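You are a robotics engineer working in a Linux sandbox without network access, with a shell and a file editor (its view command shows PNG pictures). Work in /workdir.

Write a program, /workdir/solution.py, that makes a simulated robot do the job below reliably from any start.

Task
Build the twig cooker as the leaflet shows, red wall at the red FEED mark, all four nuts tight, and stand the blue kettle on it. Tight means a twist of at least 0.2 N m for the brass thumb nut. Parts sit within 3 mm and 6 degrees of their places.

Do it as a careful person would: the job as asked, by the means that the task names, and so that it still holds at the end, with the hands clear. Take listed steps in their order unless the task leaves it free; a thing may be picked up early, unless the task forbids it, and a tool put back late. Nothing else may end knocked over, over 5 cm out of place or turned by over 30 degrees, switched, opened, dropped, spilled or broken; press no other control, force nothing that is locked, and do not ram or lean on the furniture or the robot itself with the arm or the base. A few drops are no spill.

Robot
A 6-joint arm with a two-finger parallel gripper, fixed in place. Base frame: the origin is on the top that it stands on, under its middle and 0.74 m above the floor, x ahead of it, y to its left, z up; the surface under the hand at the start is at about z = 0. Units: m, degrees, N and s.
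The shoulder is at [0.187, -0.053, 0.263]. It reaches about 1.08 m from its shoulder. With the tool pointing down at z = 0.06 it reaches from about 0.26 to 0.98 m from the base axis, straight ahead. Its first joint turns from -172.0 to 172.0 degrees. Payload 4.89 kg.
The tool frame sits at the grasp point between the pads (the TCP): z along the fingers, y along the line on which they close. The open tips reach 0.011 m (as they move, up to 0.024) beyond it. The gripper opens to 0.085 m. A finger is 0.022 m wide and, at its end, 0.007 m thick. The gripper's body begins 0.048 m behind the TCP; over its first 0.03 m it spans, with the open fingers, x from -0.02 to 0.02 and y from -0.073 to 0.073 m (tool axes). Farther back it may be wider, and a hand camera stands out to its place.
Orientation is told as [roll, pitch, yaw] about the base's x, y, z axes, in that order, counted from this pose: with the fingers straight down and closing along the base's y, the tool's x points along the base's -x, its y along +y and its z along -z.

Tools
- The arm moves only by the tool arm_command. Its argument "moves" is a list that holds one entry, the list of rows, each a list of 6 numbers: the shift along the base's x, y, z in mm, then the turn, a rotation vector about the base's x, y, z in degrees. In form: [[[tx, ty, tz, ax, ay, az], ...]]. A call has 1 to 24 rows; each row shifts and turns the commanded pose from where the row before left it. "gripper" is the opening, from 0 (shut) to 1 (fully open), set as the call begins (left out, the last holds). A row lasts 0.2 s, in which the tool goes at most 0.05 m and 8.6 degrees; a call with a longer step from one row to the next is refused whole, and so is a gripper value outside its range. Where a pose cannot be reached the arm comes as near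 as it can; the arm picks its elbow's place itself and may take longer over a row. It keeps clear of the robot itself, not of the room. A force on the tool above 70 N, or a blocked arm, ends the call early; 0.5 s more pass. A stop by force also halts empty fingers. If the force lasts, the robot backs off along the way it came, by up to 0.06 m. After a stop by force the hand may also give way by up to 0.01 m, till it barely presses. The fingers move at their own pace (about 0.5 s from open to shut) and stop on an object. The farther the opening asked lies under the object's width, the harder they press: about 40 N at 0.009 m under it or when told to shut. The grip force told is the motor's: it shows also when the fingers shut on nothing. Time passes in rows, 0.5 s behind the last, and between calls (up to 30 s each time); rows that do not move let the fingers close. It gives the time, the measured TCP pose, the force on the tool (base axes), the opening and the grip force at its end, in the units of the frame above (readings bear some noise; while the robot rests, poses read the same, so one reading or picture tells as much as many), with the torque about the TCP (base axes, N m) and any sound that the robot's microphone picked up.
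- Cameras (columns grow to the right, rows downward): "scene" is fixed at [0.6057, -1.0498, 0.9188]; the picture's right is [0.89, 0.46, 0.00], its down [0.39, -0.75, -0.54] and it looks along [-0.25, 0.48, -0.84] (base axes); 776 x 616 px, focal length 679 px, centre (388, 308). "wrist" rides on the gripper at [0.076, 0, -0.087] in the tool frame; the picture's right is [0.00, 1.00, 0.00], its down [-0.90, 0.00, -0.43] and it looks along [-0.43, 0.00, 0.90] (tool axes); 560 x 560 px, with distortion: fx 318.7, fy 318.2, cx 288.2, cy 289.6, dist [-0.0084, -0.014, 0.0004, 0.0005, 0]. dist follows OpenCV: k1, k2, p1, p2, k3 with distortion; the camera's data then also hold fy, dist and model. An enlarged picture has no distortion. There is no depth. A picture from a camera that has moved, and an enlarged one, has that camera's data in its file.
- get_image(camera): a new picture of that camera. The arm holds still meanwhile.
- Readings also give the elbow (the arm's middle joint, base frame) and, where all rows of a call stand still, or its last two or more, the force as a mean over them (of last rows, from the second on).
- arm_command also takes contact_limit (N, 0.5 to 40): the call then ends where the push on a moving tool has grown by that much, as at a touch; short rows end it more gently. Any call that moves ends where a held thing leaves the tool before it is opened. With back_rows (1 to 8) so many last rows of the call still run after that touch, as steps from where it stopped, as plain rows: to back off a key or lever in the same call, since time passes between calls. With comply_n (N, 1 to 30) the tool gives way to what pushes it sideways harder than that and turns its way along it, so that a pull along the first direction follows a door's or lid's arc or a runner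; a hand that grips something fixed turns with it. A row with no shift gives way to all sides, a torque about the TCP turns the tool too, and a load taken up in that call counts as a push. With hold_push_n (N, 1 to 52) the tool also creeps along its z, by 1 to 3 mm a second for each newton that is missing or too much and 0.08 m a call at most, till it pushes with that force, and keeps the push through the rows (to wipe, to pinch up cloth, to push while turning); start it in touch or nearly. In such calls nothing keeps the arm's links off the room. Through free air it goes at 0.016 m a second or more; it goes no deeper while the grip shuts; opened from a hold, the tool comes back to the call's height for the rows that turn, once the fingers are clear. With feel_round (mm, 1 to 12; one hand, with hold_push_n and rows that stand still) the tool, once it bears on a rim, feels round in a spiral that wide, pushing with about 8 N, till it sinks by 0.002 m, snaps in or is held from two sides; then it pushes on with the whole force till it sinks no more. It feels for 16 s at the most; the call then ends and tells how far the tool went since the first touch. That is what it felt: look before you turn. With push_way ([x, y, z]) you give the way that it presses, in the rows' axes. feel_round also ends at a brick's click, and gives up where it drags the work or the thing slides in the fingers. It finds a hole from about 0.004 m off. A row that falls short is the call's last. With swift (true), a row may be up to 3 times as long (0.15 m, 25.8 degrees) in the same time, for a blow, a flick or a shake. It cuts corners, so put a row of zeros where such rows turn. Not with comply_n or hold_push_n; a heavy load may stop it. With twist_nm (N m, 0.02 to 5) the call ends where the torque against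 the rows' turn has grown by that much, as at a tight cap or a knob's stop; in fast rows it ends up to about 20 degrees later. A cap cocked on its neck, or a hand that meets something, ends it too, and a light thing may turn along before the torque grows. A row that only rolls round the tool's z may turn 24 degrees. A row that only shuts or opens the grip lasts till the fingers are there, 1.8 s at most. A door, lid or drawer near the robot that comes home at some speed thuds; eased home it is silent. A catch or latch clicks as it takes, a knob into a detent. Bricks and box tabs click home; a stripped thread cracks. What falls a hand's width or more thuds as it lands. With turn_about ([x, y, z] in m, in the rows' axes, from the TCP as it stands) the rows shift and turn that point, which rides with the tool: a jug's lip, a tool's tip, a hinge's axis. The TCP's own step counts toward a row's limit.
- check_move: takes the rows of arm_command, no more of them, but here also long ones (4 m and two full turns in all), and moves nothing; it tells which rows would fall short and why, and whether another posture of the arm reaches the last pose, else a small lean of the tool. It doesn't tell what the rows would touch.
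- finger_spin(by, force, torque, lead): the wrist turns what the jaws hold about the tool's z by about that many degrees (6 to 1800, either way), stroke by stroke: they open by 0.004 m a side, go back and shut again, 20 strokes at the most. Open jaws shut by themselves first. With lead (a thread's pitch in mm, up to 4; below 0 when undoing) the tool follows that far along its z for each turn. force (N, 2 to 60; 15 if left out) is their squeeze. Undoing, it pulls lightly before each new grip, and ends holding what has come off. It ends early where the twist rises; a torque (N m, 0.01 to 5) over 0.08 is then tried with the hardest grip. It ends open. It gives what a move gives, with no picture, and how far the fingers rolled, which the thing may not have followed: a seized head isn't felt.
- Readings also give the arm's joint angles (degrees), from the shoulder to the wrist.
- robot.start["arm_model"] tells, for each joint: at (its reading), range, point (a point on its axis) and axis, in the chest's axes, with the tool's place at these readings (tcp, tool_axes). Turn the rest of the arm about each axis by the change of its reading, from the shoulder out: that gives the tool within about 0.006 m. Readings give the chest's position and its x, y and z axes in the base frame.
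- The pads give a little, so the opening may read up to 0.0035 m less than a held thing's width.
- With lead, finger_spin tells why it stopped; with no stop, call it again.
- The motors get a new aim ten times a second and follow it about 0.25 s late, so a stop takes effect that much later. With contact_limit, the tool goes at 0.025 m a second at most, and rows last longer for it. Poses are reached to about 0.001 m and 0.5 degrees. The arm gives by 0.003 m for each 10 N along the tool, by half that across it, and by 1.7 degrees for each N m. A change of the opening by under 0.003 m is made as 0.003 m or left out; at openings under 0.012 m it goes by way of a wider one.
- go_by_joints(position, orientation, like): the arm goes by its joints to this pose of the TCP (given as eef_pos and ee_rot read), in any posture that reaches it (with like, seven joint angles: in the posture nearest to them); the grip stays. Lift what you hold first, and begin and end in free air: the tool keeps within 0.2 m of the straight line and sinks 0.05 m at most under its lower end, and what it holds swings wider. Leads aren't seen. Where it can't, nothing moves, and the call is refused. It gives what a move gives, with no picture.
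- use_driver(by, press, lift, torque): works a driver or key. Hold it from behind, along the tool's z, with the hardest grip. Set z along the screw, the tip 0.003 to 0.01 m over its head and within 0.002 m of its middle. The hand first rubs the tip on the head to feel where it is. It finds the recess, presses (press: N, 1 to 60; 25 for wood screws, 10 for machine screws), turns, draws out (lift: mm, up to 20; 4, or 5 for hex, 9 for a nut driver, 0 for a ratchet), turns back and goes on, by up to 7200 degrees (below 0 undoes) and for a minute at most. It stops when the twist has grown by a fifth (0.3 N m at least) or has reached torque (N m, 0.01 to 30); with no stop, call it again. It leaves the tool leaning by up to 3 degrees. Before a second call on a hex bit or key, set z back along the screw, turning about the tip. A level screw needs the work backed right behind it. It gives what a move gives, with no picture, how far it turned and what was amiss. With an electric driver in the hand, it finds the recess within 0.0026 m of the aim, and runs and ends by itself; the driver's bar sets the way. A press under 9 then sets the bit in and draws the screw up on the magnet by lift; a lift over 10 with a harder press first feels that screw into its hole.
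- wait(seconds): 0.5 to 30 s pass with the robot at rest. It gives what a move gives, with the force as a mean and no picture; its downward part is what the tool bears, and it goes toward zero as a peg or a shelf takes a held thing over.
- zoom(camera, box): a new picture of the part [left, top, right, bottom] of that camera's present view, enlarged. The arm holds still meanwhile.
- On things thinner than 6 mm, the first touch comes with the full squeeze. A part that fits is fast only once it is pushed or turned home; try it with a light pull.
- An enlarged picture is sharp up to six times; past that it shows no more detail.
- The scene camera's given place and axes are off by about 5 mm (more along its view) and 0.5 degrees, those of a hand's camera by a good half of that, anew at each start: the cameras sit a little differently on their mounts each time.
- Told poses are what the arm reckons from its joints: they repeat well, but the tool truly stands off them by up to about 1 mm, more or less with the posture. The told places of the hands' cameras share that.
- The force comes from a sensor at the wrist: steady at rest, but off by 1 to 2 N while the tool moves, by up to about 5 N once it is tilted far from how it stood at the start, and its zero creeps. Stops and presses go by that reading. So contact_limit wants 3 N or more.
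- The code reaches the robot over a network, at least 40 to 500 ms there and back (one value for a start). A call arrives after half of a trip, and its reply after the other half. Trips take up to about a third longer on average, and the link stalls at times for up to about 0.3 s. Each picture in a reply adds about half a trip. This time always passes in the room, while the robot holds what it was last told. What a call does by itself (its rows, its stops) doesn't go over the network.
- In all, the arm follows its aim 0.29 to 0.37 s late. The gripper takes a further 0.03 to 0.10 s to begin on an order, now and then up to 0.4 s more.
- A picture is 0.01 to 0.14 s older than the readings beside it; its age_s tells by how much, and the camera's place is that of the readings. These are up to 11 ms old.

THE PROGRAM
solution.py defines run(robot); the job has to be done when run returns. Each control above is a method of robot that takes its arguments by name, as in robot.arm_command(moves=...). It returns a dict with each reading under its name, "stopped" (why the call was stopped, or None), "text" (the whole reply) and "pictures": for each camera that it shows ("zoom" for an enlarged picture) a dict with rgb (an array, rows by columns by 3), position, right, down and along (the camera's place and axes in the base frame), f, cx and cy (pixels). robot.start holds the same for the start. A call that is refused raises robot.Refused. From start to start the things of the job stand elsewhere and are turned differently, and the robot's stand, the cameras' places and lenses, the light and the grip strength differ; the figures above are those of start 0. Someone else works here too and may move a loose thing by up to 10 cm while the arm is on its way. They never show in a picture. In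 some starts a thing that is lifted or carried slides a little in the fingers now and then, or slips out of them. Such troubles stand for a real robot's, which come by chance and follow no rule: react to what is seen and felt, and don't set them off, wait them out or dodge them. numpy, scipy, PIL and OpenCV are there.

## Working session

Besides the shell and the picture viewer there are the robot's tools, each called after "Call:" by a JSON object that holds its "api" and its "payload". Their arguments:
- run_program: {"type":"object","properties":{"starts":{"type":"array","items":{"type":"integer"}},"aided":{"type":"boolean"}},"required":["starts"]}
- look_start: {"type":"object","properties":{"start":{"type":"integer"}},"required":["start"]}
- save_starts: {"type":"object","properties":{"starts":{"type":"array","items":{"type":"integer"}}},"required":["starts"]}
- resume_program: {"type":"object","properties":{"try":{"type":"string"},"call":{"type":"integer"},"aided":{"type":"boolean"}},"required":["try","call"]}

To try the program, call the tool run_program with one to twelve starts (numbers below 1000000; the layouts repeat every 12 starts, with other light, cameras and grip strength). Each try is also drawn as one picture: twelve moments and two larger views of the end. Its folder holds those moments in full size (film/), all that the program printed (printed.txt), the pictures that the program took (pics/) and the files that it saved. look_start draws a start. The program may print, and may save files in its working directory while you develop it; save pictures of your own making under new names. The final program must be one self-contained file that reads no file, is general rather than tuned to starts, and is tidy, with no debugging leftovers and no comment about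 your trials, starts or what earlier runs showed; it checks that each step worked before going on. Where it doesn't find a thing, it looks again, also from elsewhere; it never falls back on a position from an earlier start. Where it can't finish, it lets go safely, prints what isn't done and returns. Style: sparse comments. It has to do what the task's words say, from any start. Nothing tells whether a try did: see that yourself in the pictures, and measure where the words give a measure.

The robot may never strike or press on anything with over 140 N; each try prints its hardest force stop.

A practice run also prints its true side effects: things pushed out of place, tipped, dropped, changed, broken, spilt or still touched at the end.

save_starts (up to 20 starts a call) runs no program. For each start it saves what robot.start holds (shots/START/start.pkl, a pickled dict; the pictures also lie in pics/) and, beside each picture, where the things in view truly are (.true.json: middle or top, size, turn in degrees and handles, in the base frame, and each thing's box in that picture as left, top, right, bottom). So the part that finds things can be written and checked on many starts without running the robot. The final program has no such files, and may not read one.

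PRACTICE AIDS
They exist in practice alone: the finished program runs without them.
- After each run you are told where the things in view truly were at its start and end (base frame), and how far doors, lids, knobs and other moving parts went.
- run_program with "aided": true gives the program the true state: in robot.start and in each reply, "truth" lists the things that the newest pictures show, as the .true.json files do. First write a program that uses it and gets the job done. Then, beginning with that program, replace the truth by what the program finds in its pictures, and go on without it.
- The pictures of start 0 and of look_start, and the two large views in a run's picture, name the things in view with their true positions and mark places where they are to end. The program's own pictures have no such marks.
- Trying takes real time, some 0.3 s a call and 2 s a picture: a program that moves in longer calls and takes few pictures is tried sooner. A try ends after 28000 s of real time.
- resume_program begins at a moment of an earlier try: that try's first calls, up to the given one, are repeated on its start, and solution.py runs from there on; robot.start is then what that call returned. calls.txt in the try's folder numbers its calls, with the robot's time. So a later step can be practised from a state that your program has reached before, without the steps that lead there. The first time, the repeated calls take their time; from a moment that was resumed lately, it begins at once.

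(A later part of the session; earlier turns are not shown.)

```bash
cd /workdir && python - <<'E'
import glob,cv2,numpy as np
ims=[]
for d in sorted(glob.glob('runs/055_*')+glob.glob('runs/056_*')):
    fs=sorted(glob.glob(d+'/film/*'))
    im=cv2.imread(fs[-1]); 
    im=cv2.resize(np.clip(im*1.35,0,255).astype('uint8'),(520,413))
    cv2.putText(im,d[-3:],(6,22),0,.7,(0,255,255),2); ims.append(im)
print(len(ims),fs[-3:])
cv2.imwrite('v/ends.png',np.vstack([np.hstack(ims[i:i+3]) for i in range(0,12,3)]))
E
md5sum solution.py runs/055_start812/solution.py runs/056_start823/solution.py
```

```text
12 ['runs/056_start823/film/09_905s.png', 'runs/056_start823/film/10_1061s.png', 'runs/056_start823/film/11_1237s.png']
b6279fb0c0c36fe1fb08dace48cb5239  solution.py
b6279fb0c0c36fe1fb08dace48cb5239  runs/055_start812/solution.py
b6279fb0c0c36fe1fb08dace48cb5239  runs/056_start823/solution.py
```

View /workdir/v/ends.png

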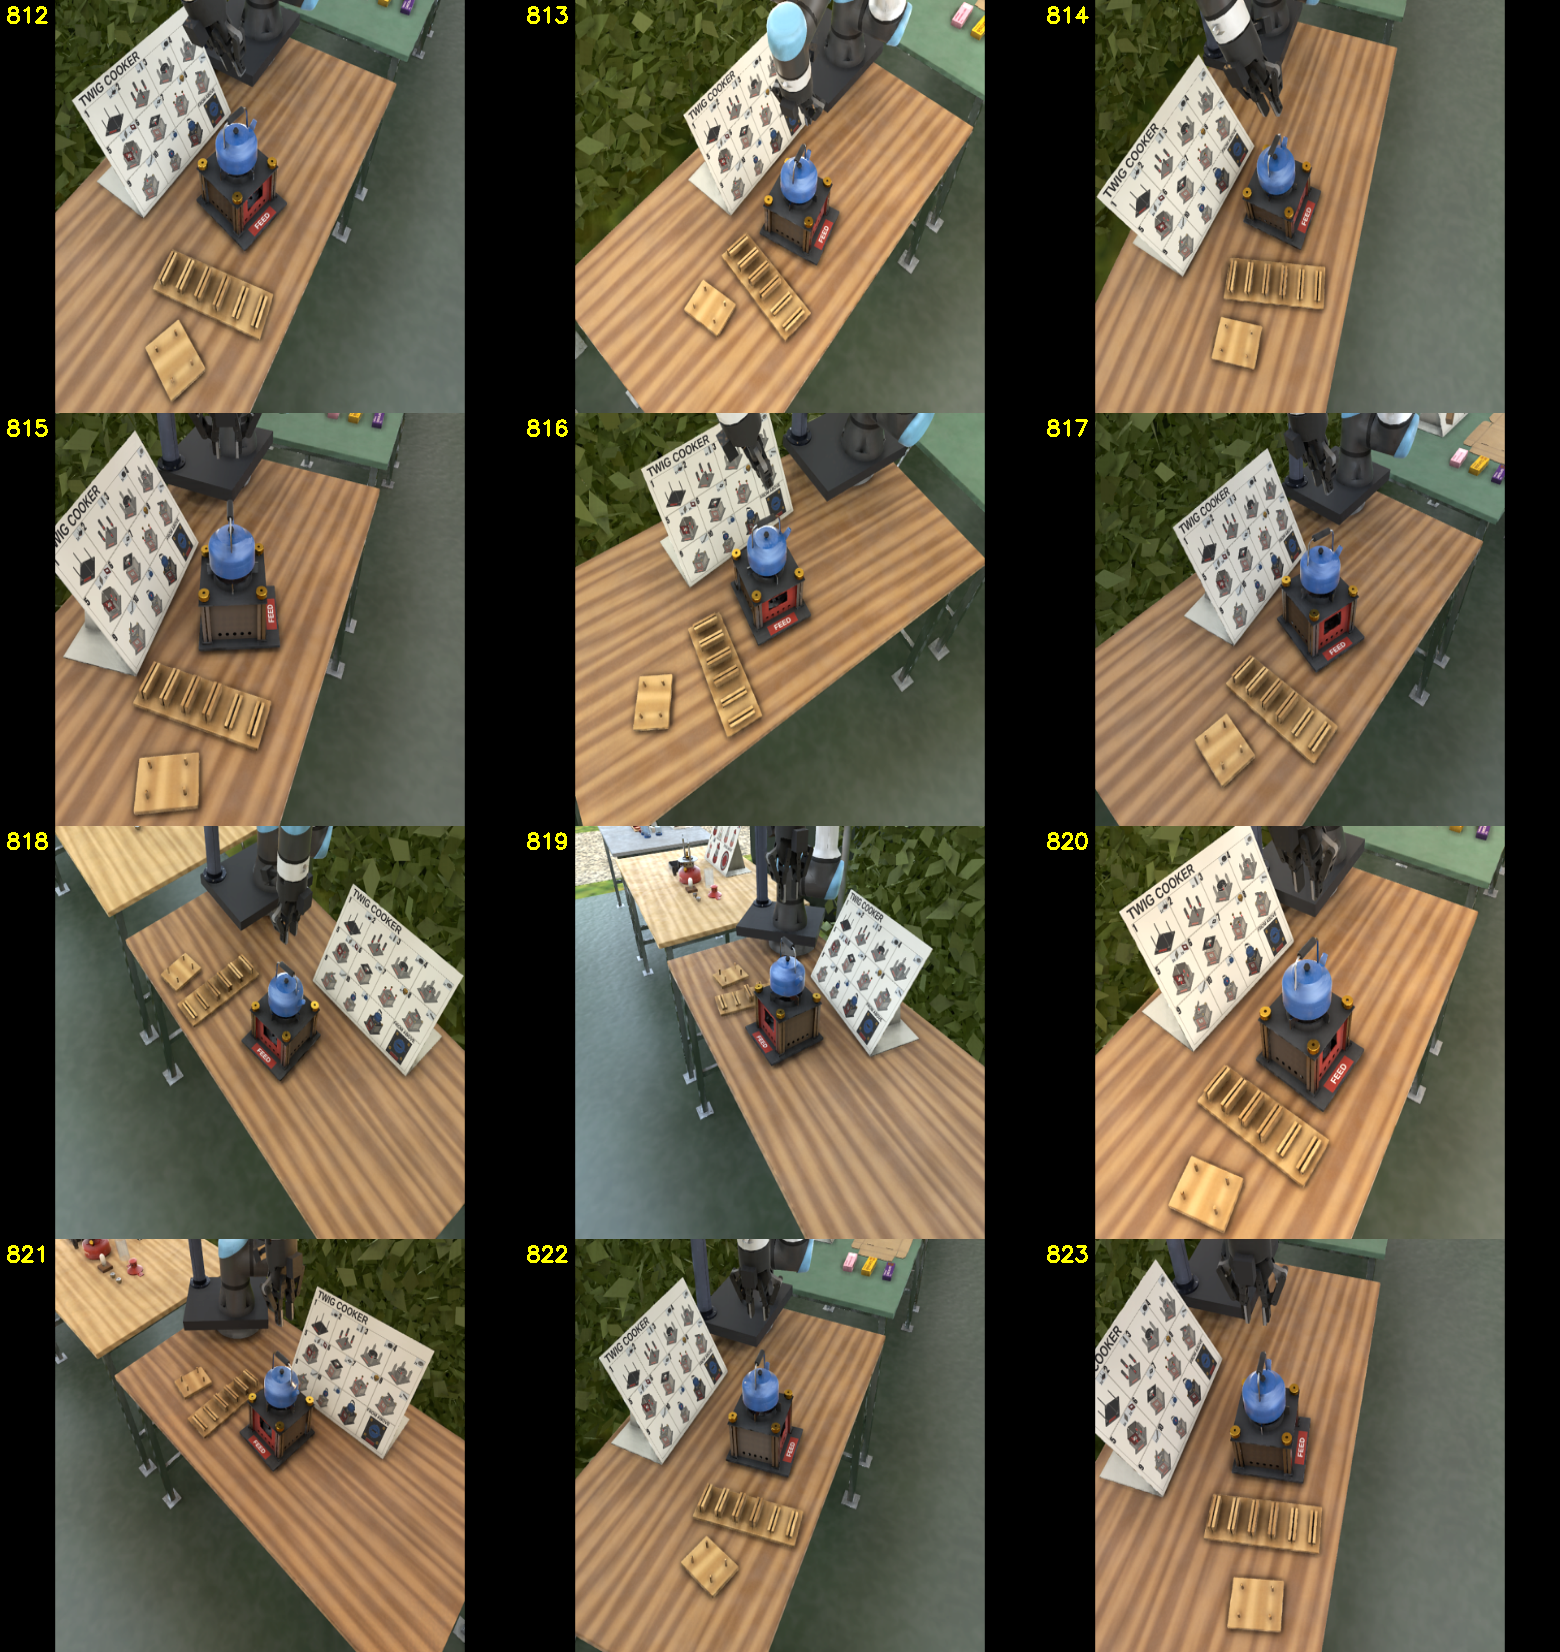

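View /workdir/runs/056_start821/film.png

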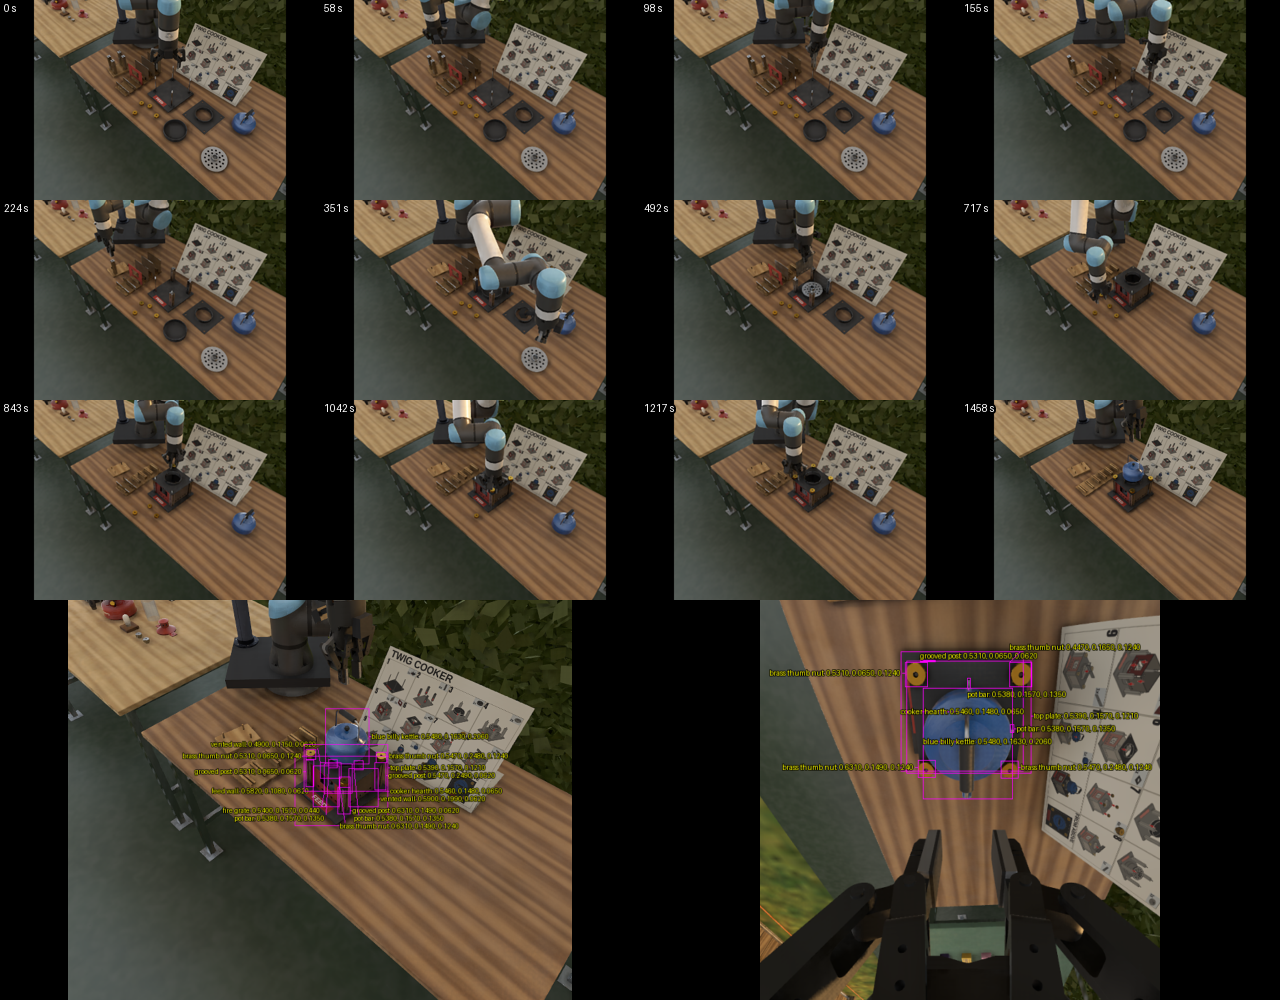

